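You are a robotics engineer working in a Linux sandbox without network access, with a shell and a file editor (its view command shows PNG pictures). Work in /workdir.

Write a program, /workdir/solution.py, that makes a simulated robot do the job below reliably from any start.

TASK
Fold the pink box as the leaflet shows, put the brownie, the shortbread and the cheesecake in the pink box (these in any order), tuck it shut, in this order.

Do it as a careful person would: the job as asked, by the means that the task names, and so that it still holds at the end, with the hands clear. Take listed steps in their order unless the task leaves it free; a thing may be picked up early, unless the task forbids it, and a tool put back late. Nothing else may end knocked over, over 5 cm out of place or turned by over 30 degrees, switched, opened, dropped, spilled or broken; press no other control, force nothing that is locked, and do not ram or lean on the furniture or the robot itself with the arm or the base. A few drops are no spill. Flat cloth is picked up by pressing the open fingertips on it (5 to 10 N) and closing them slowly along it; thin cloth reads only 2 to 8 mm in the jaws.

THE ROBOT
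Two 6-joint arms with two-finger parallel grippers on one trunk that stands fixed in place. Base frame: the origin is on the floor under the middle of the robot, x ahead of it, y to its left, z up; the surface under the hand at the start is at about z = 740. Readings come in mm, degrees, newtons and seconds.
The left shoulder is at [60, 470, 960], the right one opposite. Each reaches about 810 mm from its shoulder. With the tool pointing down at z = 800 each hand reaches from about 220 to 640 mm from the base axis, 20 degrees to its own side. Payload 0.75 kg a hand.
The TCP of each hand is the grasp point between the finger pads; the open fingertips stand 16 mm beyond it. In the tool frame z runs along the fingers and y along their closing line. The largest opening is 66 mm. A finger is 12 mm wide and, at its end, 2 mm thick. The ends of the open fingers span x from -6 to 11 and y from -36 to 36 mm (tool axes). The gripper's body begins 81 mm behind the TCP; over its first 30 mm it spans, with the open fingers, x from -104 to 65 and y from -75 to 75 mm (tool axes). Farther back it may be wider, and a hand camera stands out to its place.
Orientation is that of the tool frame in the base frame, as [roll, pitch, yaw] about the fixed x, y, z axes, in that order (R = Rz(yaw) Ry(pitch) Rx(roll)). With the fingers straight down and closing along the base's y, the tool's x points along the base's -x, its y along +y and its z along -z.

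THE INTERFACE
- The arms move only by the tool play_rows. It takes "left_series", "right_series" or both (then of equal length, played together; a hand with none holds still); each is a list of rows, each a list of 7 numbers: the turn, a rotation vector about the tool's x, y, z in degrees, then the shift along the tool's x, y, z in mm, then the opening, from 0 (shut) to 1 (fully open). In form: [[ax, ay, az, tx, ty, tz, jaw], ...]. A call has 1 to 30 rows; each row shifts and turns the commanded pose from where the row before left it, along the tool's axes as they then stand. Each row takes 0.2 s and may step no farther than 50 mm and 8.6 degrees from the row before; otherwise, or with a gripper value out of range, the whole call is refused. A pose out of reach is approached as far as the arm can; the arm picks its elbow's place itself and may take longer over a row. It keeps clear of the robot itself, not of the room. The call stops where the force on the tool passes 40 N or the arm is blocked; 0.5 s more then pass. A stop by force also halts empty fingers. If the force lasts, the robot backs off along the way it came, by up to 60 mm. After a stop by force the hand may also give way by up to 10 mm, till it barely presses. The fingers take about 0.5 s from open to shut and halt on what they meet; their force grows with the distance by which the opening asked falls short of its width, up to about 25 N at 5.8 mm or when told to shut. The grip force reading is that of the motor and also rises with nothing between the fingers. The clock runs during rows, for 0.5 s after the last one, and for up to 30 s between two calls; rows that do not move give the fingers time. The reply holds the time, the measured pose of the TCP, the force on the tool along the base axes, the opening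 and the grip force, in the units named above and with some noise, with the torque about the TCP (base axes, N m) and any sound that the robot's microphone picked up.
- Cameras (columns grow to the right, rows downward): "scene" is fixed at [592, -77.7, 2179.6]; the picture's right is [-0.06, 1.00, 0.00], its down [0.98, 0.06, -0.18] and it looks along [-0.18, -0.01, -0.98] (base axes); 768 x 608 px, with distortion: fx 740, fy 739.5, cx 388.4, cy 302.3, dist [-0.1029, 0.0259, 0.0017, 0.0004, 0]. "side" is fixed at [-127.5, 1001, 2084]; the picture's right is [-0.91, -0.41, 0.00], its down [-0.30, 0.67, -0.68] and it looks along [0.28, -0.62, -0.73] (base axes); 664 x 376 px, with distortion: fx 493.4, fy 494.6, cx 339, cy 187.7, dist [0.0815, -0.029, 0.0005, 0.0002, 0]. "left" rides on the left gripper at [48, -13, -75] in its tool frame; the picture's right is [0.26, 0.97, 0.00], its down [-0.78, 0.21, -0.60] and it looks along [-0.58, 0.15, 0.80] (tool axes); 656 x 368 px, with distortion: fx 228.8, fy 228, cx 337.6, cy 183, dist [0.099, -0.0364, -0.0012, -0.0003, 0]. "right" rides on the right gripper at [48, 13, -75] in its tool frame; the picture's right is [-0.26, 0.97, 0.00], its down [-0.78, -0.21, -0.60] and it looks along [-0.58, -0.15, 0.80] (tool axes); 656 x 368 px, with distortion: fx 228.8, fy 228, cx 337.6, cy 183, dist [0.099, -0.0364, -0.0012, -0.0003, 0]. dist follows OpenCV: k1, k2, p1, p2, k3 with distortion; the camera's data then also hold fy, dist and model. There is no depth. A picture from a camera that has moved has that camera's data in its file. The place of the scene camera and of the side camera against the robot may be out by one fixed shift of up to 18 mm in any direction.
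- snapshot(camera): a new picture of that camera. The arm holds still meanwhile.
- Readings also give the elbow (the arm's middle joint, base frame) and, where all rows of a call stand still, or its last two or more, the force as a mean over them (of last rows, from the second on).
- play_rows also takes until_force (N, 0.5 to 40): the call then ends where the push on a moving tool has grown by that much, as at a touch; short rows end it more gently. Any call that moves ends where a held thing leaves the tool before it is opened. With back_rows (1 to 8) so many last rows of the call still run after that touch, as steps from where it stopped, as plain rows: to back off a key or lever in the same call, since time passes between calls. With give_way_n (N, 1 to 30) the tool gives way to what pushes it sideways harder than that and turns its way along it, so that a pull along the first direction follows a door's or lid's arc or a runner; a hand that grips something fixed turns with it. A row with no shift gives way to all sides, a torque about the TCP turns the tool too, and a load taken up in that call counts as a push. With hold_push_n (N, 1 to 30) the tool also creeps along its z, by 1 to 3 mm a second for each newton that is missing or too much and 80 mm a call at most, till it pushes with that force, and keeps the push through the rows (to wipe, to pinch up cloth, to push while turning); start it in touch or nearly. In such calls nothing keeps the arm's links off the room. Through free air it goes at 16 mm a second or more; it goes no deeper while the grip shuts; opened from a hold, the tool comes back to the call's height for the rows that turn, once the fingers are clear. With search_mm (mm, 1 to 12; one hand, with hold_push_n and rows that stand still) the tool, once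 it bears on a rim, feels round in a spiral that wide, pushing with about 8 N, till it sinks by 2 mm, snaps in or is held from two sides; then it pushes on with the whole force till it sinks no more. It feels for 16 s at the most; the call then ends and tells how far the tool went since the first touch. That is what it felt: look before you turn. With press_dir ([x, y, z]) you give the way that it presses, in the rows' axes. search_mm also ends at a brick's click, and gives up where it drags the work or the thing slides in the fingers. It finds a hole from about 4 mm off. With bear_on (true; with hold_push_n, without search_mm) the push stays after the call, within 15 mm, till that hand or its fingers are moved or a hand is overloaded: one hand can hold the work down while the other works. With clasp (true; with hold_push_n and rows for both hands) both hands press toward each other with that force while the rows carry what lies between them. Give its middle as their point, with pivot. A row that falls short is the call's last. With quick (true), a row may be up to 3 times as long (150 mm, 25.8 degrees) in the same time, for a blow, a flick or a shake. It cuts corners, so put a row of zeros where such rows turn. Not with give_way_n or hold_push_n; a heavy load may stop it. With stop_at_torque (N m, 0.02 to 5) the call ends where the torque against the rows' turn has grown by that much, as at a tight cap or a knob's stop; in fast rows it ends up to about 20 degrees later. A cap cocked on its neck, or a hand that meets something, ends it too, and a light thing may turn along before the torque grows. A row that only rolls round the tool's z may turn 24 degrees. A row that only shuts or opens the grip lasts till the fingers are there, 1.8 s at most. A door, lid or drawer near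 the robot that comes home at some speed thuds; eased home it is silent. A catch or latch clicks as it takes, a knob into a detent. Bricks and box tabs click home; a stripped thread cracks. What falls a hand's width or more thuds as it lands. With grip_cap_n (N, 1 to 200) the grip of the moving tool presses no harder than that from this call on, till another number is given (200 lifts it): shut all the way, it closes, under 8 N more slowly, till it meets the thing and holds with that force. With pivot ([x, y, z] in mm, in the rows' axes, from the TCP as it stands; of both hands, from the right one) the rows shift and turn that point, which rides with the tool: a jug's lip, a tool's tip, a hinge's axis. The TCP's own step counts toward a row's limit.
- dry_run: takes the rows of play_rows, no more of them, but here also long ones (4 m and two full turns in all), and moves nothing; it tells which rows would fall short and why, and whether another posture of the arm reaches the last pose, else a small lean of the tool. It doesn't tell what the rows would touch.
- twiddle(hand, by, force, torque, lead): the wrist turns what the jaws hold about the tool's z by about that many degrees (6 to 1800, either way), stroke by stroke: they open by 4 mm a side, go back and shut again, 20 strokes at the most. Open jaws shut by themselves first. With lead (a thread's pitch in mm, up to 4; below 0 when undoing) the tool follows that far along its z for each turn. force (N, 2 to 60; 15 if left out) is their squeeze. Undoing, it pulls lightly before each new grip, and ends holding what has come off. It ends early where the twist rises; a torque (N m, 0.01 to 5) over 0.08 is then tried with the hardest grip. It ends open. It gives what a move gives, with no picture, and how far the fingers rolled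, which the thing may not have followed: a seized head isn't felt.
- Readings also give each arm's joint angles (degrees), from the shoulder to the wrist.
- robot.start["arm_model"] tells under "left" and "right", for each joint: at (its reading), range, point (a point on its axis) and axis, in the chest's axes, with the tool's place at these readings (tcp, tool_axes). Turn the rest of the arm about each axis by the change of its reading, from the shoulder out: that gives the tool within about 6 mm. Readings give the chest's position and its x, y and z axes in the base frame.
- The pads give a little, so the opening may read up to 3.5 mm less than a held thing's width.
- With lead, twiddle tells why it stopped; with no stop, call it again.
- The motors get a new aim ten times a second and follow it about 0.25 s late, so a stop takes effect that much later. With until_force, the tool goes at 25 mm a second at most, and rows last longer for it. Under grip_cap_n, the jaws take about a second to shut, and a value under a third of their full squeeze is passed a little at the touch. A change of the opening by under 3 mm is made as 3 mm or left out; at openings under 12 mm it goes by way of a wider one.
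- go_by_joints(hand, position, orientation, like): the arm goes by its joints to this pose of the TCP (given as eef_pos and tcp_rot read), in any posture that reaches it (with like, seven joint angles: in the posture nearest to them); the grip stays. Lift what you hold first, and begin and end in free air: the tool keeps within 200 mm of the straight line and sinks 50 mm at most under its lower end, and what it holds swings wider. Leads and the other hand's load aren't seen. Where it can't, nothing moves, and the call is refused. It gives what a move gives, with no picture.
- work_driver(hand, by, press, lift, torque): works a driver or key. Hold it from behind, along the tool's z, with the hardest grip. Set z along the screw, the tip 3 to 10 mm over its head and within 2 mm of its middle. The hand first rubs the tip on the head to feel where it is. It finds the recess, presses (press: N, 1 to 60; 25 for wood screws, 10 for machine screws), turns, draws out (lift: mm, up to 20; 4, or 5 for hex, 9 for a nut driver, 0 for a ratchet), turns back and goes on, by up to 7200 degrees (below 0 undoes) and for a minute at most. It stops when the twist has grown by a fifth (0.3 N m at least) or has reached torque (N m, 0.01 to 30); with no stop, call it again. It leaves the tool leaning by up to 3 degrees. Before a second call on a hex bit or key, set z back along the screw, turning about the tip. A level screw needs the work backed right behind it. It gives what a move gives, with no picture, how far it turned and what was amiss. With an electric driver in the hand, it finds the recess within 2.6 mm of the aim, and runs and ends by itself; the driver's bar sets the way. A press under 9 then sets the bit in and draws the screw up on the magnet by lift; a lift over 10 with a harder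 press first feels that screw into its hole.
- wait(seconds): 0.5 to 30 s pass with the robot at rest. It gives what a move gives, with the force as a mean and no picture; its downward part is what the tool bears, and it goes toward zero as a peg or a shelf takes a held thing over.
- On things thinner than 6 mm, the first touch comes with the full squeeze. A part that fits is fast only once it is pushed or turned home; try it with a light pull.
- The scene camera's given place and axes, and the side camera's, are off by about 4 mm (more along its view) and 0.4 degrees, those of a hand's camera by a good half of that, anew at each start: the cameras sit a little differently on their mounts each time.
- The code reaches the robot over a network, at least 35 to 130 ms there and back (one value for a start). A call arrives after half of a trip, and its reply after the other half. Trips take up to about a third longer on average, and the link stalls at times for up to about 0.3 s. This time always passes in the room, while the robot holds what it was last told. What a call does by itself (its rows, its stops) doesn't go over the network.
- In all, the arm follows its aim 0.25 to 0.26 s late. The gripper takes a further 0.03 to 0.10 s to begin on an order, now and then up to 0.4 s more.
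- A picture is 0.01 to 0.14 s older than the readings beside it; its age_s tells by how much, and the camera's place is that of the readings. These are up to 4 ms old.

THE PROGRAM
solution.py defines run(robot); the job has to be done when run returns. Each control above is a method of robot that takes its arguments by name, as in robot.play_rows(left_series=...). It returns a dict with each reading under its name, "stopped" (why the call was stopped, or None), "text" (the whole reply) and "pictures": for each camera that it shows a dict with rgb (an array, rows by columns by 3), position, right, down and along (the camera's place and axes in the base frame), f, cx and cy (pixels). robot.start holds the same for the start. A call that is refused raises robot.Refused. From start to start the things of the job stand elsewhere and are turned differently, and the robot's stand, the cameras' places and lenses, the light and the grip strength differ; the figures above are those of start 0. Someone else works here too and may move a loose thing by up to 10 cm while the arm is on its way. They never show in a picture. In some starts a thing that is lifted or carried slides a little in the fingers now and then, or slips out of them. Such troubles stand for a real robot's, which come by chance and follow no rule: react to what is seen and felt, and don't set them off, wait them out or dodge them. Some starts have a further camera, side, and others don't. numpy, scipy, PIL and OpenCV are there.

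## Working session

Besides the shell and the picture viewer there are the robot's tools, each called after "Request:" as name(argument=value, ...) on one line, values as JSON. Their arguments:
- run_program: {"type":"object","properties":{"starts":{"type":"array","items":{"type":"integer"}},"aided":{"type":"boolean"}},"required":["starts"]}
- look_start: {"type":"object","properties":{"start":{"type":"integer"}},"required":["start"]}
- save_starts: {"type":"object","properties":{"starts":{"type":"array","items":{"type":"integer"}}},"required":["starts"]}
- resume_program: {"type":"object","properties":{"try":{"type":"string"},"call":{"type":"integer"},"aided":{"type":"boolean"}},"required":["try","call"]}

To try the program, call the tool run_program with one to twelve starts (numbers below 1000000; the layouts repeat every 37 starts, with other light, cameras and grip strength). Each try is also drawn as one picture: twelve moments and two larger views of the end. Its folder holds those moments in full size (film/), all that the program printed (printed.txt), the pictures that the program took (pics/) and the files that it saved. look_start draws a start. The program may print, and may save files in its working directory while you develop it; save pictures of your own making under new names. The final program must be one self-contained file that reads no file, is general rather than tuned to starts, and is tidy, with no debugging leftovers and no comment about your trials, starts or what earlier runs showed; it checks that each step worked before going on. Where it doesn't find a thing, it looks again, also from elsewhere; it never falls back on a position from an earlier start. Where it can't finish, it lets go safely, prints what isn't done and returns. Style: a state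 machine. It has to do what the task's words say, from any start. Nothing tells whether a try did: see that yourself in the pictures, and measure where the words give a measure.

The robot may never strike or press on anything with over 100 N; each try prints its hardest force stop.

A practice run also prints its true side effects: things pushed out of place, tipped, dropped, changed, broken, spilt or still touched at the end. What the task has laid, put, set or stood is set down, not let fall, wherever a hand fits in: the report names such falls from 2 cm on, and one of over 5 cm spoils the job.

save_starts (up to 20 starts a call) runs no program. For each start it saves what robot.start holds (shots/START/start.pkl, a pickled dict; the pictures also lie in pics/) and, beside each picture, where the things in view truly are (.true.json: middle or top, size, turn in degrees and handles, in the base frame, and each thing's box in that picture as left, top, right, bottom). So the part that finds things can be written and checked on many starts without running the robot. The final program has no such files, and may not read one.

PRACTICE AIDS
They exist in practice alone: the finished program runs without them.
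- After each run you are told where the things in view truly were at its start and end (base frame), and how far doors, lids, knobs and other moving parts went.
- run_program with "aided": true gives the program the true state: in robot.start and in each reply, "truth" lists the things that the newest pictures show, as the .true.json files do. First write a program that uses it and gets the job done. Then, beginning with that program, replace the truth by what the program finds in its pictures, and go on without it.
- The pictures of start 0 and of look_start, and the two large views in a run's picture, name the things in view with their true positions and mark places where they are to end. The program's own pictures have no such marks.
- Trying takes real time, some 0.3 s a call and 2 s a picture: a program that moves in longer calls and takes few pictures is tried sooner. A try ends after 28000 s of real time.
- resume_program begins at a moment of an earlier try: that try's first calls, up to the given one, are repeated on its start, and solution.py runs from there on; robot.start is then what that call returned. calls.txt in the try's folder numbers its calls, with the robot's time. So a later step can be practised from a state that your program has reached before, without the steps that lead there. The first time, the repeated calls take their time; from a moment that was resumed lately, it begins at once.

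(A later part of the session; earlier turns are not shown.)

```bash
cd /workdir && cat src/a_geometry.py src/b_arm.py src/c_box.py
```

```text
"""Folds the pink box as the leaflet shows, puts the three cakes in it and tucks it shut.

The job is a state machine (class Job). Each state looks at the work, does one stroke on it and looks again;
it is left only when the pictures show that its step is done. Units: mm, degrees, newtons, seconds.
"""
import re
from collections import Counter, namedtuple
from functools import partial
from itertools import product

import cv2
import numpy as np
from scipy.optimize import least_squares
from scipy.spatial.transform import Rotation

TABLE = 740.


class Trouble(Exception):
    """A stroke could not be finished."""


# ------------------------------------------------------------------------------------------------ geometry
inv, norm = np.linalg.inv, np.linalg.norm
X, Y, Z = np.eye(3)


def cos(angle):
    return np.cos(np.radians(angle))


def sin(angle):
    return np.sin(np.radians(angle))


def polar(length, angle):
    return length * np.array([cos(angle), sin(angle)])


def heading(vector):
    return np.degrees(np.arctan2(vector[1], vector[0]))


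def wrap(angle, period=360.):
    return (angle + period / 2) % period - period / 2


def unit(vector):
    return vector / (norm(vector, axis=-1, keepdims=True) + 1e-12)


def sweep(start, end, step):
    """Values from start to end, both included, at most `step` apart."""
    return np.linspace(start, end, int(np.ceil(abs(end - start) / step)) + 1)


def rotm(degrees):
    return cv2.Rodrigues(np.radians(degrees, dtype=float))[0]


def rotvec(R):
    return np.degrees(Rotation.from_matrix(R).as_rotvec())


def Ry(angle):
    c, s = cos(angle), sin(angle)
    return np.array([[c, 0, s], [0, 1, 0], [-s, 0, c]])


def Rz(angle):
    c, s = cos(angle), sin(angle)
    return np.array([[c, -s, 0], [s, c, 0], [0, 0, 1]])


def frame(p=(0, 0, 0), R=np.eye(3)):
    T = np.eye(4)
    T[:3, :3], T[:3, 3] = R, p
    return T


def on_table(x, y, turn):
    return frame((x, y, TABLE), Rz(turn))


def place_of(T):
    return np.array([T[0, 3], T[1, 3], heading(T[:, 0])])


def apply(T, points):
    return np.asarray(points, float) @ T[:3, :3].T + T[:3, 3]


def twist(x):
    return frame(x[:3], rotm(x[3:]))


def untwist(T):
    return np.r_[T[:3, 3], rotvec(T[:3, :3])]


def raised(T, height):
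    return frame(height * Z) @ T


def between(A, B, t):
    return frame(A[:3, 3] + t * (B[:3, 3] - A[:3, 3]), A[:3, :3] @ rotm(t * rotvec(A[:3, :3].T @ B[:3, :3])))


def shell(bounds, step):
    """Points on the faces of a block."""
    grid = np.stack(np.meshgrid(*[sweep(low, high, step) for low, high in bounds], indexing='ij'), -1)
    outside = np.ones(grid.shape[:3], bool)
    outside[1:-1, 1:-1, 1:-1] = False
    return grid[outside]


def off_block(points, bounds):
    """Distance of each point from a block; negative inside it."""
    low, high = np.array(bounds, float).T
    beyond = np.maximum(low - points, points - high)
    return norm(np.maximum(beyond, 0), axis=-1) + np.minimum(beyond.max(-1), 0)


# ------------------------------------------------------------------------------------------------ the robot
# Hand poses have the tool's axes and lie midway between the fingertips.
TIP = 16.                                       # fingertips beyond the TCP
WIDE = 66.                                      # largest opening
CHISEL = (-2., 10.3)                            # a fingertip's edge, along the tool's x
BODY = (((-30, 35), (-80, 80), (-118, -90)), ((35, 65), (-30, 30), (-115, -84)),
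        ((-104, -30), (-25, 25), (-150, -100)), ((-35, 35), (-35, 35), (-250, -116)))
FINGER = np.array([(0, -2, 10.3, 0, 2), (45, -20, 21, 4, 24), (65, -28, 26, 2, 28), (88, -20, 20, 0, 25)])
BODY_POINTS = np.vstack([shell(block, 45) for block in BODY])
FINGER_POINTS = np.array([(x, y, -back) for back, *sizes in np.vstack([FINGER, FINGER[:2].mean(0)])
                          for x in sizes[:2] for y in sizes[2:]])

UPPER, FORE, WRIST = np.array([59.5, 0, 300.]), 300., 199.7 + TIP
Q_MIN = np.array([-175., -104, 2, -175, -105, -175])
Q_MAX = np.array([175., 70, 178, 175, 126, 175])
FRICTION = np.array([.22, .6, .48, .2, .2, .2])           # dead band of each joint, degrees
STIFFNESS = np.array([90., 280, 240, 55, 100, 20])        # N m / rad

Point = namedtuple('Point', 'pose gap force', defaults=(None, (0, 0, 0)))
Aim = namedtuple('Aim', 'motors point lead')


def as_point(point):
    return point if isinstance(point, Point) else Point(point)


def hand(p, looks, lean=0., roll=0., finger=0.):
    """Pose with a fingertip's lowest corner at p. The camera faces the heading `looks`; the fingers point `lean`
    degrees toward that heading and `roll` degrees to its left. That fingertip lies `finger` left of the middle."""
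    R = Rz(looks) @ rotm([roll, 0, 0]) @ Ry(-lean) @ np.diag([-1., 1, -1])
    return frame(p, R) @ frame((-np.interp(lean, (-4, 4), CHISEL), -finger, 0))


def hand_points(pose, gap):
    finger = FINGER_POINTS + gap / 2 * Y
    return apply(pose, np.vstack([BODY_POINTS, finger, finger * (1, -1, 1)]))


def off_hand(points, pose, gap):
    """Least distance of the points from the hand."""
    if not len(points):
        return np.inf
    p = apply(inv(pose), points)
    back, aside = -p[:, 2], abs(p[:, 1]) - gap / 2
    x0, x1, y0, y1 = (np.interp(back, FINGER[:, 0], column) for column in FINGER.T[1:])
    beyond = np.stack([np.maximum(x0 - p[:, 0], p[:, 0] - x1), np.maximum(y0 - aside, aside - y1),
                       np.maximum(-back, back - 90)], 1)
    fingers = norm(np.maximum(beyond, 0), axis=1) + np.minimum(beyond.max(1), 0)
    return min(fingers.min(), *(off_block(p, block).min() for block in BODY))


class Arm:
    """One arm: its kinematics, its readings and what it was last told."""

    def __init__(self, name, start):
        self.name = name
        self.side = 1. if name == 'right' else -1.
        self.shoulder = np.array([60., -470 * self.side, 960.])
        self.offset = np.zeros(6)                   # true joint angles less the motors' readings
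        self.bias = np.zeros(6)                     # how far the joints come to rest short of their aims
        self.gain = 1.                              # by which a downward push is asked for harder than it is meant
        self.read(start)
        self.given_mount = self.mount = inv(self.reading) @ camera_pose(start['pictures'][name])
        self.aim = Aim(self.reading, Point(self.pose, self.width), np.zeros(6))

    def read(self, reply):
        R = Rotation.from_euler('xyz', reply[self.name + '_tcp_rot'], degrees=True).as_matrix()
        self.reading = frame(reply[self.name + '_eef_pos'], R) @ frame(TIP * Z)
        q = self.ik(self.reading)
        self.q = np.delete(np.array(reply[self.name + '_joint angles'], float), 2) if q is None else q
        self.width, self.push = reply[self.name + '_grip_width'], reply[self.name + '_force'][2]

    @property
    def pose(self):
        return self.fk(self.q + self.offset)

    @property
    def goal(self):
        return self.aim.point.pose

    def fk(self, q):
        turn = Rz(self.side * q[0])
        fore = turn @ Ry(q[1] + q[2])
        R = fore @ Rz(self.side * q[3]) @ Ry(q[4]) @ Rz(self.side * q[5])
        return frame(self.shoulder + turn @ Ry(q[1]) @ UPPER + FORE * fore[:, 2] + WRIST * R[:, 2], R)

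    def ik(self, T):
        wrist = T[:3, 3] - WRIST * T[:3, 2] - self.shoulder
        upper = norm(UPPER)
        c = (wrist @ wrist - upper ** 2 - FORE ** 2) / (2 * upper * FORE)
        if abs(c) > 1:
            return None
        bend, crank = np.arccos(c), np.arctan2(UPPER[0], UPPER[2])
        lift = np.arctan2(norm(wrist[:2]), wrist[2]) - np.arctan2(FORE * np.sin(bend), upper + FORE * np.cos(bend))
        q1, q2, q3 = heading(wrist), np.degrees(lift - crank), np.degrees(bend + crank)
        W = (Rz(q1) @ Ry(q2 + q3)).T @ T[:3, :3]
        q5 = np.degrees(np.arccos(np.clip(W[2, 2], -1, 1)))
        return np.array([self.side * q1, q2, q3, self.side * heading(W[:2, 2]), q5,
                         self.side * heading([-W[2, 0], W[2, 1]])])

    def room(self, T):
        """Degrees to the nearest joint limit or singular posture; negative where T is out of reach."""
        q = self.ik(T)
        if q is None:
            return -30.
        q = q - self.offset
        return min((q - Q_MIN).min(), (Q_MAX - q).min(), (q[2] - 20) / 2, q[4] - 8, 130 - abs(q[3]))

    def swing(self, A, B, step=6):
        """Poses from A to B with the joints turning evenly."""
        q0, q1 = self.ik(A), self.ik(B)
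        if q0 is None or q1 is None:
            raise Trouble('the %s arm cannot reach that far' % self.name)
        return [self.fk(q0 + t * (q1 - q0)) for t in sweep(0, 1, step / (abs(q1 - q0).max() + 1))[1:]]

    def jacobian(self, q):
        """Motion of the hand (m, rad) per radian of each joint."""
        T = self.fk(q)
        nudged = [self.fk(q + .01 * joint) for joint in np.eye(6)]
        return np.stack([np.r_[np.degrees(N[:3, 3] - T[:3, 3]) / 1000, rotvec(N[:3, :3] @ T[:3, :3].T)] / .01
                         for N in nudged], 1)

    def wind_up(self, q, force, lead):
        """Degrees by which the soft joints' aims must run ahead for the fingertips to press with this force."""
        if not np.any(force):
            return np.zeros(6)
        J = self.jacobian(q)
        firm = np.clip((-force[2] - 8) / 10, 0, 1)
        from_lead = np.linalg.solve(J.T, STIFFNESS * np.radians(lead))[2]
        return np.degrees(J[:3].T @ (force * (1, 1, self.gain) - firm * from_lead * Z) / STIFFNESS)

    def aims(self, way, step, turn):
        """The motors' aims along a way, in short steps. Each joint's aim leads by its dead band as it moves."""
        last, lead, q_last, aims = self.aim.point, self.aim.lead, self.ik(self.goal), []
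        for point in map(as_point, way):
            gap, force = last.gap if point.gap is None else point.gap, np.array(point.force, float)
            change = point.pose - last.pose
            far = max(norm(change[:3, 3]), norm(change[:3, 3] - TIP * change[:3, 2]), norm(force - last.force))
            rows = max(far / step, norm(rotvec(last.pose[:3, :3].T @ point.pose[:3, :3])) / turn, .5)
            for t in sweep(0, 1, 1.0001 / rows)[1:]:
                at = Point(between(last.pose, point.pose, t), last.gap + t * (gap - last.gap),
                           last.force + t * (force - last.force))
                q = self.ik(at.pose)
                if q is None or (q - self.offset > Q_MAX - 1).any() or (q - self.offset < Q_MIN + 1).any():
                    raise Trouble('the %s arm cannot reach that far' % self.name)
                if q_last is not None:
                    lead = np.clip(lead + 4 * (q - q_last), -FRICTION, FRICTION)
                motors = q - self.offset + self.bias + lead + self.wind_up(q, at.force, lead)
                aims.append(Aim(self.fk(motors), at, lead))
                q_last = q
            last = Point(point.pose, gap, force)
        return aims

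    def correction(self):
        """An aim that takes up what the joints still miss their goal by."""
        wanted = self.ik(self.goal) - self.offset
        miss, lead = wanted - self.q, self.aim.lead
        lagging = (miss * lead > 0) & (abs(lead) > .8 * FRICTION)
        self.bias = self.bias + np.where(lagging, .6, .25) * np.clip(miss, -1, 1)
        lead = np.where(abs(miss) > .07, .85 * np.sign(miss) * FRICTION, .7 * lead)
        return Aim(self.fk(wanted + self.bias + lead), self.aim.point, lead)

    def halt(self):
        """After a stop the robot aims at the pose that it reads."""
        self.aim = Aim(self.reading, Point(self.pose, self.aim.point.gap), np.zeros(6))

    def resume(self):
        """At rest in free air, the readings tell what the robot aims at."""
        self.aim = Aim(self.fk(self.q + self.bias + self.aim.lead), Point(self.pose, self.aim.point.gap), self.aim.lead)


class Rig:
    """Moves the arms through true hand poses (base frame) and takes pictures."""

    def __init__(self, robot):
        self.robot = robot
        self.left, self.right = self.arms = Arm('left', robot.start), Arm('right', robot.start)
        self.clicks = 0

    def other(self, arm):
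        return self.left if arm is self.right else self.right

    def take(self, reply):
        for arm in self.arms:
            arm.read(reply)
        heard = re.search(r'heard:(.*)', reply['text'])
        self.clicks += heard.group(1).count('click') if heard else 0
        return reply

    def wait(self, seconds):
        self.take(self.robot.wait(seconds=seconds))

    def view(self, arm=None):
        """A picture from this arm's hand, or from the scene camera."""
        name = arm.name if arm else 'scene'
        return View(self.robot.snapshot(camera=name)['pictures'][name], arm)

    @staticmethod
    def row(A, B):
        step = inv(A @ frame(-TIP * Z)) @ B @ frame(-TIP * Z)
        return np.r_[rotvec(step[:3, :3]), step[:3, 3]]

    def play(self, plans, **options):
        """Sends each arm's aims as rows. A call that ends only because a grip changed is taken up again."""
        count = max(map(len, plans.values()))
        todo = [{arm: plan[min(i, len(plan) - 1)] for arm, plan in plans.items()} for i in range(count)]
        while todo:
            series, done = {arm.name + '_series': [] for arm in plans}, [0]
            while len(done) <= 30 and done[-1] < len(todo):
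                aims = todo[done[-1]]
                steps = np.array([self.row(arm.aim.motors, aim.motors) for arm, aim in aims.items()])
                parts = max(1, np.ceil(np.max(norm(steps.reshape(-1, 2, 3), axis=2) / (8.4, 48))))
                for arm, aim in aims.items():
                    motors = between(arm.aim.motors, aim.motors, 1 / parts)
                    opening = np.clip(aim.point.gap / WIDE, 0, 1)
                    series[arm.name + '_series'].append(np.r_[self.row(arm.aim.motors, motors), opening].tolist())
                    arm.aim = aim._replace(motors=motors)
                done.append(done[-1] + int(parts == 1))
            stopped = self.take(self.robot.play_rows(**series, **options))['stopped']
            if stopped and 'left the tool' in stopped:
                row = re.search(r'row (\d+)', stopped)
                for arm in plans:
                    arm.aim = arm.aim._replace(motors=arm.reading)
                todo = todo[min(done[int(row.group(1)) if row else -1], len(todo) - 1):]
            elif stopped:
                for arm in plans:
                    arm.halt()
                raise Trouble(stopped.split(';')[0])
            else:
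                todo = todo[done[-1]:]

    def move(self, ways, step=40., turn=7., rest=0, grip=None):
        """Each arm follows its way, by at most `step` and `turn` a row, and then stands for `rest` rows."""
        plans = {arm: arm.aims(list(way) + list(way[-1:]) * rest, step, turn) for arm, way in ways.items()}
        self.play(plans, **({} if grip is None else {'grip_cap_n': grip}))

    def bear(self, arm):
        """Makes up, or takes off, what the hand's downward push is out by."""
        meant = -arm.aim.point.force[2]
        for _ in range(3):
            if abs(meant - arm.push) > 2.5:
                arm.gain = np.clip(arm.gain + .9 * (meant - arm.push) / meant, .6, 1.9)
                self.move({arm: [arm.aim.point]}, rest=2)

    def settle(self, arm, within=1.):
        for _ in range(4):
            if norm((arm.goal - arm.pose)[:3, 3]) > within:
                self.play({arm: [arm.correction()] * 2})


# ------------------------------------------------------------------------------------------------ the things
# Box frame: origin under the middle of the base, u (x) toward the front wall, v (y) across, z up. The box is
# worked with its front toward the left arm, so that the side at +v is the one near the robot.
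CARD = 3.
WALL, RIM, INNER, LID = 51.1, 6.7, 48.9, 183.3          # from crease to crease, or to the free edge
CAKES = {'cheesecake': (65., 42., 23.), 'shortbread': (65., 40., 19.), 'brownie': (50., 50., 22.)}


class Panel:
    """A flat piece of the blank. It turns up about a crease through `pivot`, from which it lies toward `out`."""

    def __init__(self, parent, pivot, out, outline):
        self.parent, self.pivot, self.out = parent, np.r_[pivot, CARD / 2], np.r_[out, 0.]
        outline = np.array(outline, np.float32)
        self.outline = (outline if cv2.contourArea(outline, True) > 0 else outline[::-1]).astype(float)
        self.face = np.insert(self.outline, 2, CARD / 2, 1)
        self.width = ((self.outline - pivot) @ out).max()
        spots = product(*map(partial(sweep, step=12), self.outline.min(0), self.outline.max(0)))
        self.points = np.array([(*spot, CARD / 2) for spot in spots if cv2.pointPolygonTest(outline, spot, True) > -3])

    def hinge(self, angle):
        R = rotm(angle * np.array([self.out[1], -self.out[0], 0]))
        return frame(self.pivot - R @ self.pivot, R)


def cut_blank():
    def mirrored(*half):
        return list(half) + [(u, -v) for u, v in half[::-1]]

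    panels = {
        'base': Panel(None, (0, 0), (0, 0), mirrored((96.6, 91.5), (-96.6, 91.5))),
        'front': Panel('base', (96.6, 0), (1, 0), mirrored((147.7, 92), (96.6, 92))),
        'rim': Panel('front', (147.7, 0), (1, 0), mirrored((154.4, 88.5), (147.7, 88.5))),
        'inner': Panel('rim', (154.4, 0), (1, 0), mirrored((203.3, 86), (154.4, 88.5))),
        'back': Panel('base', (-96.6, 0), (-1, 0), mirrored((-96.6, 92), (-147.7, 92))),
        'lid': Panel('back', (-147.7, 0), (-1, 0), mirrored((-147.7, 87.2), (-331, 87.2))),
        'flap': Panel('lid', (-331, 0), (-1, 0), mirrored((-331, 83), (-374.5, 70.5)))}
    side = np.array([(93.2, 91.5), (93.2, 142.7), (-93.2, 142.7), (-93.2, 91.5)])
    wing = np.array([(-155, 87.2), (-156, 95), (-162, 105), (-178, 118), (-202, 130.5), (-308, 130.5), (-325, 87.2)])
    ear = np.array([(93.2, 94.5), (152.3, 94.5), (152.3, 131), (132.5, 141), (93.2, 141)])
    for name, v in (('far', -1), ('near', 1)):
        panels[name + ' side'] = Panel('base', (0, 91.5 * v), (0, v), side * (1, v))
        panels[name + ' wing'] = Panel('lid', (0, 87.2 * v), (0, v), wing * (1, v))
        for end, u in (('front', 1), ('back', -1)):
            panels['%s %s ear' % (name, end)] = Panel(name + ' side', (93.2 * u, 0), (u, 0), ear * (u, v))
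    return panels


PANELS = cut_blank()
CREASES = list(PANELS)[1:]
ROLLED = {'front': 90, 'rim': 80, 'inner': 99, 'near front ear': 90, 'far front ear': 90}       # the finished front
UNROLLED = {'front': 56, 'rim': 12, 'inner': 98, 'near front ear': 85, 'far front ear': 85}     # and sprung open again


def unfolded(angles):
    """Where each panel lies in the box frame, for these crease angles."""
    poses = {}
    for name, panel in PANELS.items():
        poses[name] = poses[panel.parent] @ panel.hinge(angles.get(name, 0.)) if panel.parent else np.eye(4)
    return poses


def card_points(angles):
    return np.vstack([apply(pose, PANELS[name].points) for name, pose in unfolded(angles).items()])


def cake_block(name):
    length, width, height = CAKES[name]
    return (-length / 2, length / 2), (-width / 2, width / 2), (0, height)


class Room:
    """What is known of the box, of the cakes and of what the hands must keep clear of."""
    PLATFORM = ((-300, 180), (-800, 800), (0, 832))          # the robot's own stand

    def __init__(self):
        self.box = None                                      # pose of the box frame
        self.angles = dict.fromkeys(CREASES, 0.)
        self.expected = {}                                   # angles that a stroke should have left, not yet seen
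        self.cakes = {}                                      # pose of each cake, at the middle of its foot
        self.leaflet = None                                  # pose of the middle of its foot, and half its width
        self.table_from = None                               # the table is known to reach this near the robot

    def shapes(self):
        """The box's angles if the last stroke worked, and if it did not."""
        return [{**self.angles, **self.expected}] + [self.angles] * bool(self.expected)

    def standing_card(self):
        points = np.vstack([card_points(angles) for angles in self.shapes()])
        return apply(self.box, points[points[:, 2] > 7]) if self.box is not None else np.zeros((0, 3))

    def cake_points(self, but=None):
        return np.vstack([np.zeros((0, 3))] + [apply(pose, shell(cake_block(name), 8))
                                               for name, pose in self.cakes.items() if name != but])

    def off_leaflet(self, points):
        if self.leaflet is None:
            return np.inf
        pose, half = self.leaflet
        x, y, z = apply(inv(pose), points).T
        return np.max([.85 * (.6 * z - x), abs(y) - half, z - 300], 0).min()

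    def off_fixtures(self, points):
        return min(off_block(points, self.PLATFORM).min(), self.off_leaflet(points))
```

```bash
cd /workdir && cat src/e_eyes.py src/f_motion.py
```

```text
class Eyes:
    """Looks at the things from good viewpoints and keeps the room up to date."""

    def __init__(self, rig, room):
        self.rig, self.room = rig, room
        self.scene_error = np.eye(4)
        self.table = None                       # the scene camera's view of the table, without the arms
        self.seen = {}                          # for each hand, the pixels that have shown card or wood

    def park(self, arm):
        pose = hand((280, -480 * arm.side, 1000), 0)
        if not np.allclose(arm.goal, pose):
            travel(self.rig, self.room, arm, Point(pose, WIDE))

    def overview(self):
        for arm in self.rig.arms:
            self.park(arm)
        self.table = self.rig.view()
        self.table.pose = self.scene_error @ self.table.pose
        return self.table

    def view_from(self, arm, eye, target, headings):
        """Takes a picture from as near to `eye` as the hand may go, its camera facing one of these headings."""
        self.park(self.rig.other(arm))
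        things, outward = obstacles(self.rig, self.room, arm), heading(target - arm.shoulder)
        headings = sorted(headings, key=lambda looks: abs(wrap(looks - outward)))
        inward = unit((arm.shoulder - eye) * (1, 1, 0))
        for back, up in sorted(product(range(0, 300, 20), (0, 40, 80, -40)), key=norm):
            for looks in headings:
                pose = viewing(arm, eye + back * inward + up * Z, target, looks)
                if arm.room(pose) > 4 and clearance(self.room, things, pose, WIDE) > 30:
                    return self.view_at(arm, pose)
        raise Trouble('the %s hand has no view there' % arm.name)

    def view_at(self, arm, pose):
        travel(self.rig, self.room, arm, Point(pose, WIDE), rest=2)
        return self.rig.view(arm)

    def mask_fingers(self, views):
        for view in views:
            seen = cv2.medianBlur(np.uint8(np.maximum(view.pink, view.wood) > .55), 5)
            self.seen[view.arm.name] = seen | self.seen.get(view.arm.name, 0)
        for view in views:
            seen = cv2.morphologyEx(self.seen[view.arm.name], cv2.MORPH_CLOSE, np.ones((7, 7)))
            view.free = np.float32(cv2.erode(seen, np.ones((7, 7)), borderValue=0))
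        return views

    def blank_points(self):
        return apply(self.room.box, card_points(self.room.angles))

    def cluttered(self, spot):
        """The share of the table round a spot that does not show bare wood."""
        around = np.arange(-45, 46, 5.)
        bare = np.float32((self.table.wood > .4) & (self.table.wood > 2 * self.table.pink))
        return 1 - self.table.plan(bare, spot[0] + around, spot[1] + around, TABLE).mean()

    def find_box(self, view, turns):
        for angles in self.room.shapes():
            box = find_box(view, angles, np.array([400., -150]), (300, 400), turns, 6.)
            if box is not None:
                x, y, turn = place_of(box)
                box = find_box(view, angles, np.array([x, y]), (12, 12), turn + np.arange(-4, 5), 2.)
            if box is not None:
                return box
        raise Trouble('the box is not in sight')

    def find_cake(self, name, not_at=None):
        """Searches the table for a cake, from above and then with the left hand's camera."""
        cake = find_cake(self.table, name, np.array([470., 100]), (260, 380), mm=3.)
        if cake is not None and not_at is not None and norm((cake - not_at)[:2, 3]) < 30:
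            cake = None
        for x, y in product((360, 520), (60, 200, 340)):
            if cake is None:
                spot = np.array([x, y, TABLE])
                view = self.view_from(self.rig.left, spot + 330 * Z, spot, (0, -90, 90))
                cake = find_cake(view, name, spot[:2], (160, 160), mm=2.)
        if cake is None:
            raise Trouble('the %s is not in sight' % name)
        return cake

    def survey(self):
        view = self.overview()
        self.room.box, self.room.leaflet = self.find_box(view, np.arange(0, 360, 4.)), find_leaflet(view)
        self.room.cakes = {name: self.find_cake(name) for name in CAKES}
        self.room.table_from = np.vstack([self.blank_points(), self.room.cake_points()])[:, 0].min()
        return True

    def blank_views(self, arm):
        """Views of the flat blank from hand poses like those of the strokes, or as near to them as there is room."""
        self.park(self.rig.other(arm))
        box, things = self.room.box, obstacles(self.rig, self.room, arm)
        outward = heading(box[:3, 3] - arm.shoulder)
        for looks, lean, roll, ahead, height in ((-70, -3, -9, -30, 130), (0, -30, 0, -30, 150), (70, -3, 9, -30, 130),
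                                                 (70, 9, -28, 10, 70), (0, 25, 0, -10, 70), (-70, 9, 28, 10, 70),
                                                 (-20, -9, 30, -60, 80), (20, -9, -30, -60, 80)):
            for up, back in sorted(product((0, 40, 80, 120), range(-40, 400, 10)), key=lambda by: by[0] + abs(by[1])):
                pose = hand(box[:3, 3] + Rz(outward) @ (ahead - back, 0, height + up), outward + looks, lean, roll)
                if arm.room(pose) > 4 and clearance(self.room, things, pose, WIDE) > 35:
                    yield self.view_at(arm, pose)
                    break

    def calibrate(self):
        """Finds the arms' joint offsets and the cameras' seats from views of the flat blank."""
        before = self.room.box
        views = self.mask_fingers([view for arm in self.rig.arms[::-1] for view in self.blank_views(arm)])
        sightings = list(filter(None, (sight_blank(view, before) for view in views)))
        self.survey()
        moved = place_of(inv(before) @ self.room.box)
        if norm(moved[:2]) > 4 or abs(moved[2]) > 1.5:
            raise Trouble('the blank was moved meanwhile')
        if any(sum(sighting[0].arm is arm for sighting in sightings) < 4 for arm in self.rig.arms):
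            raise Trouble('too few views of the blank')
        box = calibrate(self.rig.arms, sightings, before)
        self.scene_error = frame((box - before)[:3, 3]) @ self.scene_error
        self.survey()
        self.room.box = box
        return True

    def viewpoints(self, name, along):
        """What to look at to judge a crease, the way across it, and two places to look from (box frame)."""
        panel = PANELS[name]
        if name.endswith(' ear'):
            spot, out = np.array([93 * panel.out[0], 60 * PANELS[panel.parent].out[1], 30]), X
        elif name == 'base':
            spot, out = np.array([30, 0, 30]), X
        elif name == 'flap' and self.room.shapes()[0]['lid'] > 20:
            return np.array([-10, 0, 70]), X, [(20, 0, 370), (200, 0, 290)]
        else:
            on_crease = panel.pivot + along * abs(panel.out[[1, 0, 2]])
            spot = apply(unfolded(self.room.shapes()[0])[name], on_crease + .4 * panel.width * panel.out)
            out = panel.out
        return spot, out, [spot + 250 * Z + aside * out for aside in (-95, 95)]

    def look(self, arm, name, along=0.):
        """Two views of a panel, from either side of its crease, give the box's pose and its creases' angles."""
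        room = self.room
        for _ in range(3):
            spot, out, eyes = self.viewpoints(name, along)
            eyes = sorted(apply(room.box, eyes), key=lambda eye: norm(eye - arm.pose[:3, 3]))
            headings = heading(room.box[:3, :3] @ out) + np.array([0, 180])
            if self.observe([self.view_from(arm, eye, apply(room.box, spot), headings) for eye in eyes], name):
                return
            room.box = self.find_box(self.overview(), place_of(room.box)[2] + np.arange(-40, 41, 4.))
        raise Trouble('the box cannot be made out')

    def observe(self, views, name):
        """Fits the box to the views and tells whether it fits. Creases are let loose where edges are missing."""
        room = self.room
        loose = {crease for crease, angle in room.expected.items()
                 if crease == name or abs(angle - room.angles[crease]) > 14}
        self.mask_fingers(views)
        fit = best_fit(views, room.box, room.shapes(), loose)
        astray = {crease for panel, found, due in zip(PANELS, *fit.support(fit.x)) if found < .4 * due - 6
                  for crease in line_of(panel)}
        if astray:
            shapes = [fit.angles(fit.x)]
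            if room.shapes()[0]['front'] > 75:
                shapes.append({**room.angles, **UNROLLED})
            again = best_fit(views, on_table(*fit.x[:3]), shapes, loose | astray)
            fit = again if again.worth(again.x) > fit.worth(fit.x) + 12 else fit
        found, due = map(sum, fit.support(fit.x))
        self.fit, self.astray = fit, astray
        if found > max(50, .6 * due):
            room.box, room.angles, room.expected = on_table(*fit.x[:3]), fit.seen_angles(), {}
            if room.angles['front'] > 75:                    # it stays upright only when rolled over the ears
                room.angles.update(ROLLED)
            return True

    def look_at_cake(self, name, close=True):
        """Finds a cake with a hand's camera; with `close`, again from just above it."""
        room, height = self.room, 270
        for _ in range(5):
            was = room.cakes[name]
            arm = min(self.rig.arms, key=lambda arm: norm(was[:3, 3] - arm.shoulder) + 90 * (arm is self.rig.right))
            target = was[:3, 3] + 20 * Z
            view = self.view_from(arm, target + height * Z, target, heading(target - arm.shoulder) + np.array([0, 180]))
            boxed = abs(apply(inv(room.box), target)[:2]).max() < 90
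            cake = find_cake(view, name, target[:2], (120, 120), TABLE + CARD * boxed, 2.)
            if cake is None:
                self.overview()
                room.cakes[name], height = self.find_cake(name, was), 270
                continue
            room.cakes[name] = cake
            if norm((cake - was)[:2, 3]) < 20:
                fine = find_cake(view, name, cake[:2, 3], (6, 6), cake[2, 3])
                room.cakes[name] = cake if fine is None else fine
                if not close or height < 200:
                    return
                height = 165
        raise Trouble('the %s is not in sight' % name)


# ------------------------------------------------------------------------------------------------ doing a stroke
# A stroke is a function that moves the hands through `do`, in the frame of the thing worked on. It is first
# given a Rehearsal, which only checks reach and clearance, and then a Performance.
class Rehearsal:
    """Finds how much room a stroke leaves, in mm or the like, with its thing at `place`."""

    def __init__(self, rig, room, place, cake=None):
        self.left, self.right = rig.arms
        self.room, self.angles, self.place, self.other = room, room.angles, place, rig.other
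        self.things = np.vstack([room.cake_points(but=cake), room.standing_card()]) if cake else room.cake_points()
        self.margin, self.arms, self.last, self.latched = np.inf, [], {}, False

    def move(self, arm, way, **_):
        if arm not in self.arms:
            self.arms.append(arm)
        for point in map(as_point, way):
            gap = self.last[arm].gap if point.gap is None else point.gap
            self.last[arm] = Point(point.pose, gap)
            pose = self.place @ point.pose
            self.margin = min(self.margin, 3 * arm.room(pose))
            if self.margin > -20:
                points = hand_points(pose, gap)
                low = points[points[:, 2] < TABLE + 4, 0]
                self.margin = min(self.margin, self.room.off_fixtures(points), off_hand(self.things, pose, gap) + 6,
                                  low.min(initial=np.inf) - self.room.table_from + 15,
                                  3 * (points[:len(BODY_POINTS), 2].min() - TABLE) + 10)
            if self.other(arm) in self.last:
                other = self.last[self.other(arm)]
                self.margin = min(self.margin, off_hand(hand_points(other.pose, other.gap), point.pose, gap))

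    def together(self, ways, **_):
        for arm, way in ways.items():
            self.move(arm, way)

    def reach(self, arm, point):
        self.move(arm, [point])

    def convey(self, arm, start, end):
        self.move(arm, [raised(start, 30), raised(end, 30)])

    def slide(self, arm, to):
        self.place = to
        self.move(arm, [self.last[arm]])

    def wait(self, seconds):
        pass

    def settle(self, arm):
        pass

    def bear(self, arm):
        pass

    def width(self, arm, expected):
        return expected

    def sees(self, arm, name):
        return True


class Performance:
    """Carries a stroke out on the thing at `place`."""

    def __init__(self, rig, room, place):
        self.rig, self.room, self.angles, self.place = rig, room, room.angles, place
        self.left, self.right = rig.arms
        self.wait, self.settle, self.bear = rig.wait, rig.settle, rig.bear

    @property
    def latched(self):
        return self.rig.clicks >= 2

    def placed(self, point):
        pose, gap, force = as_point(point)
        return Point(self.place @ pose, gap, self.place[:3, :3] @ force)

    def move(self, arm, way, **options):
        self.together({arm: way}, **options)

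    def together(self, ways, **options):
        self.rig.move({arm: [self.placed(point) for point in way] for arm, way in ways.items()}, **options)

    def reach(self, arm, point):
        """Goes through free air to the point, and takes up what the soft joints miss it by."""
        travel(self.rig, self.room, arm, self.placed(point))
        arm.gain = 1.
        self.rig.settle(arm)

    def convey(self, arm, start, end):
        """Takes a held cake from above `start` to above `end`, no higher than what it passes asks for."""
        start, end = self.place @ start, self.place @ end
        cakes = [pose[:2, 3] for pose in self.room.cakes.values() if not np.allclose(pose, self.place)]
        walls, way = self.room.standing_card()[:, :2], []
        for pose in [start] + arm.swing(start, end, 3):
            over_cake = np.interp(norm(np.reshape(cakes, (-1, 2)) - pose[:2, 3], axis=1).min(initial=999),
                                  (95, 125), (33, 12))
            over_wall = np.interp(norm(walls - pose[:2, 3], axis=1).min(initial=999), (60, 100), (70, 0))
            way.append(raised(pose, min(start[2, 3], end[2, 3]) + max(over_cake, over_wall) - pose[2, 3]))
        self.rig.move({arm: way + [raised(end, 28)]}, step=20, turn=5, rest=1)
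        self.rig.settle(arm, within=2)

    def slide(self, arm, to):
        """Slides the box, which the hand has hold of, over the table."""
        grip, hold, press = inv(self.place) @ arm.goal, inv(arm.pose) @ self.place, arm.aim.point.force
        aim = to
        for _ in range(3):
            pull = .4 * norm(press) * unit(((to - self.place) @ grip)[:3, 3])
            self.rig.move({arm: [Point(aim @ grip, None, press + pull)]}, step=14, turn=2.5, rest=1)
            self.room.box = self.place = on_table(*place_of(arm.pose @ hold))
            miss = place_of(inv(self.place) @ to)
            if norm(miss[:2]) < 5 and abs(miss[2]) < 1.5:
                break
            aim = to @ inv(self.place) @ aim
        self.rig.move({arm: [Point(self.place @ grip, None, press)]}, step=8)

    def width(self, arm, expected):
        return arm.width

    def sees(self, arm, name):
        """Whether the hand's camera shows the cake still in its place."""
        found = find_cake(self.rig.view(arm), name, self.place[:2, 3], (16, 16), self.place[2, 3])
        return found is not None and norm((found - self.place)[:2, 3]) < 6


def obstacles(rig, room, arm):
    other = rig.other(arm)
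    return np.vstack([room.standing_card(), room.cake_points(), hand_points(other.goal, other.width)])


def clearance(room, things, pose, gap):
    points = hand_points(pose, gap)
    return min(off_hand(things, pose, gap), room.off_fixtures(points), points[:, 2].min() - TABLE)


def travel(rig, room, arm, point, rest=1):
    """Takes the empty hand to a point by the lowest way that keeps it clear of everything."""
    things, (start, start_gap, _), (end, gap, _) = obstacles(rig, room, arm), arm.aim.point, point

    def away(pose, height, back):
        """Straight ways out of a pose: back along the fingers, then up."""
        way = [pose @ frame(-back * Z)]
        way.append(raised(way[0], max(0, TABLE + height - way[0][2, 3])))
        while arm.room(way[1]) < 1 and norm(way[1][:3, 3] - arm.shoulder) > 350:
            way[1] = frame(10 * unit(arm.shoulder - way[1][:3, 3])) @ way[1]
        return way

    def worst(corners, gaps):
        """Least clearance along a way; near its ends only what they have themselves is asked for."""
        least = np.inf
        for A, B, opening in zip(corners, corners[1:], gaps):
            for t in sweep(0, 1, 20 / (norm((B - A)[:3, 3]) + 20))[1:]:
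                pose = between(A, B, t)
                near = min(own + .4 * norm((pose - T)[:3, 3]) for T, own in ends)
                least = min(least, 3 * arm.room(pose), clearance(room, things, pose, opening) + max(0, 25 - near))
        return least

    ends = [(start, clearance(room, things, start, start_gap)), (end, clearance(room, things, end, gap))]
    ways = []
    for height, back in product((0, 60, 110, 170, 250, 330), (0, 45)):
        out, into = away(start, height, back), away(end, height, back)[::-1]
        if arm.ik(out[1]) is not None and arm.ik(into[0]) is not None:
            way = out + arm.swing(out[1], into[0]) + [into[1], end]
            gaps = [start_gap] * 2 + [gap] * (len(way) - 2)
            ways.append((worst([start] + way, gaps), way, gaps))
            if ways[-1][0] > min(22, 3 * arm.room(start) - 1, 3 * arm.room(end) - 1):
                break
    if not ways or max(way[0] for way in ways) < -3:
        raise Trouble('the %s hand has no free way' % arm.name)
    _, way, gaps = max(ways, key=lambda way: way[0])
    points = [Point(pose, opening) for pose, opening, before in zip(way, gaps, [start] + way)
              if not np.allclose(pose, before)]
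    slow = [Point(between(points[-2].pose if len(points) > 1 else start, end, t), gap) for t in (.5, .8)]
    rig.move({arm: points[:-1] + slow + [point]}, rest=rest)
```

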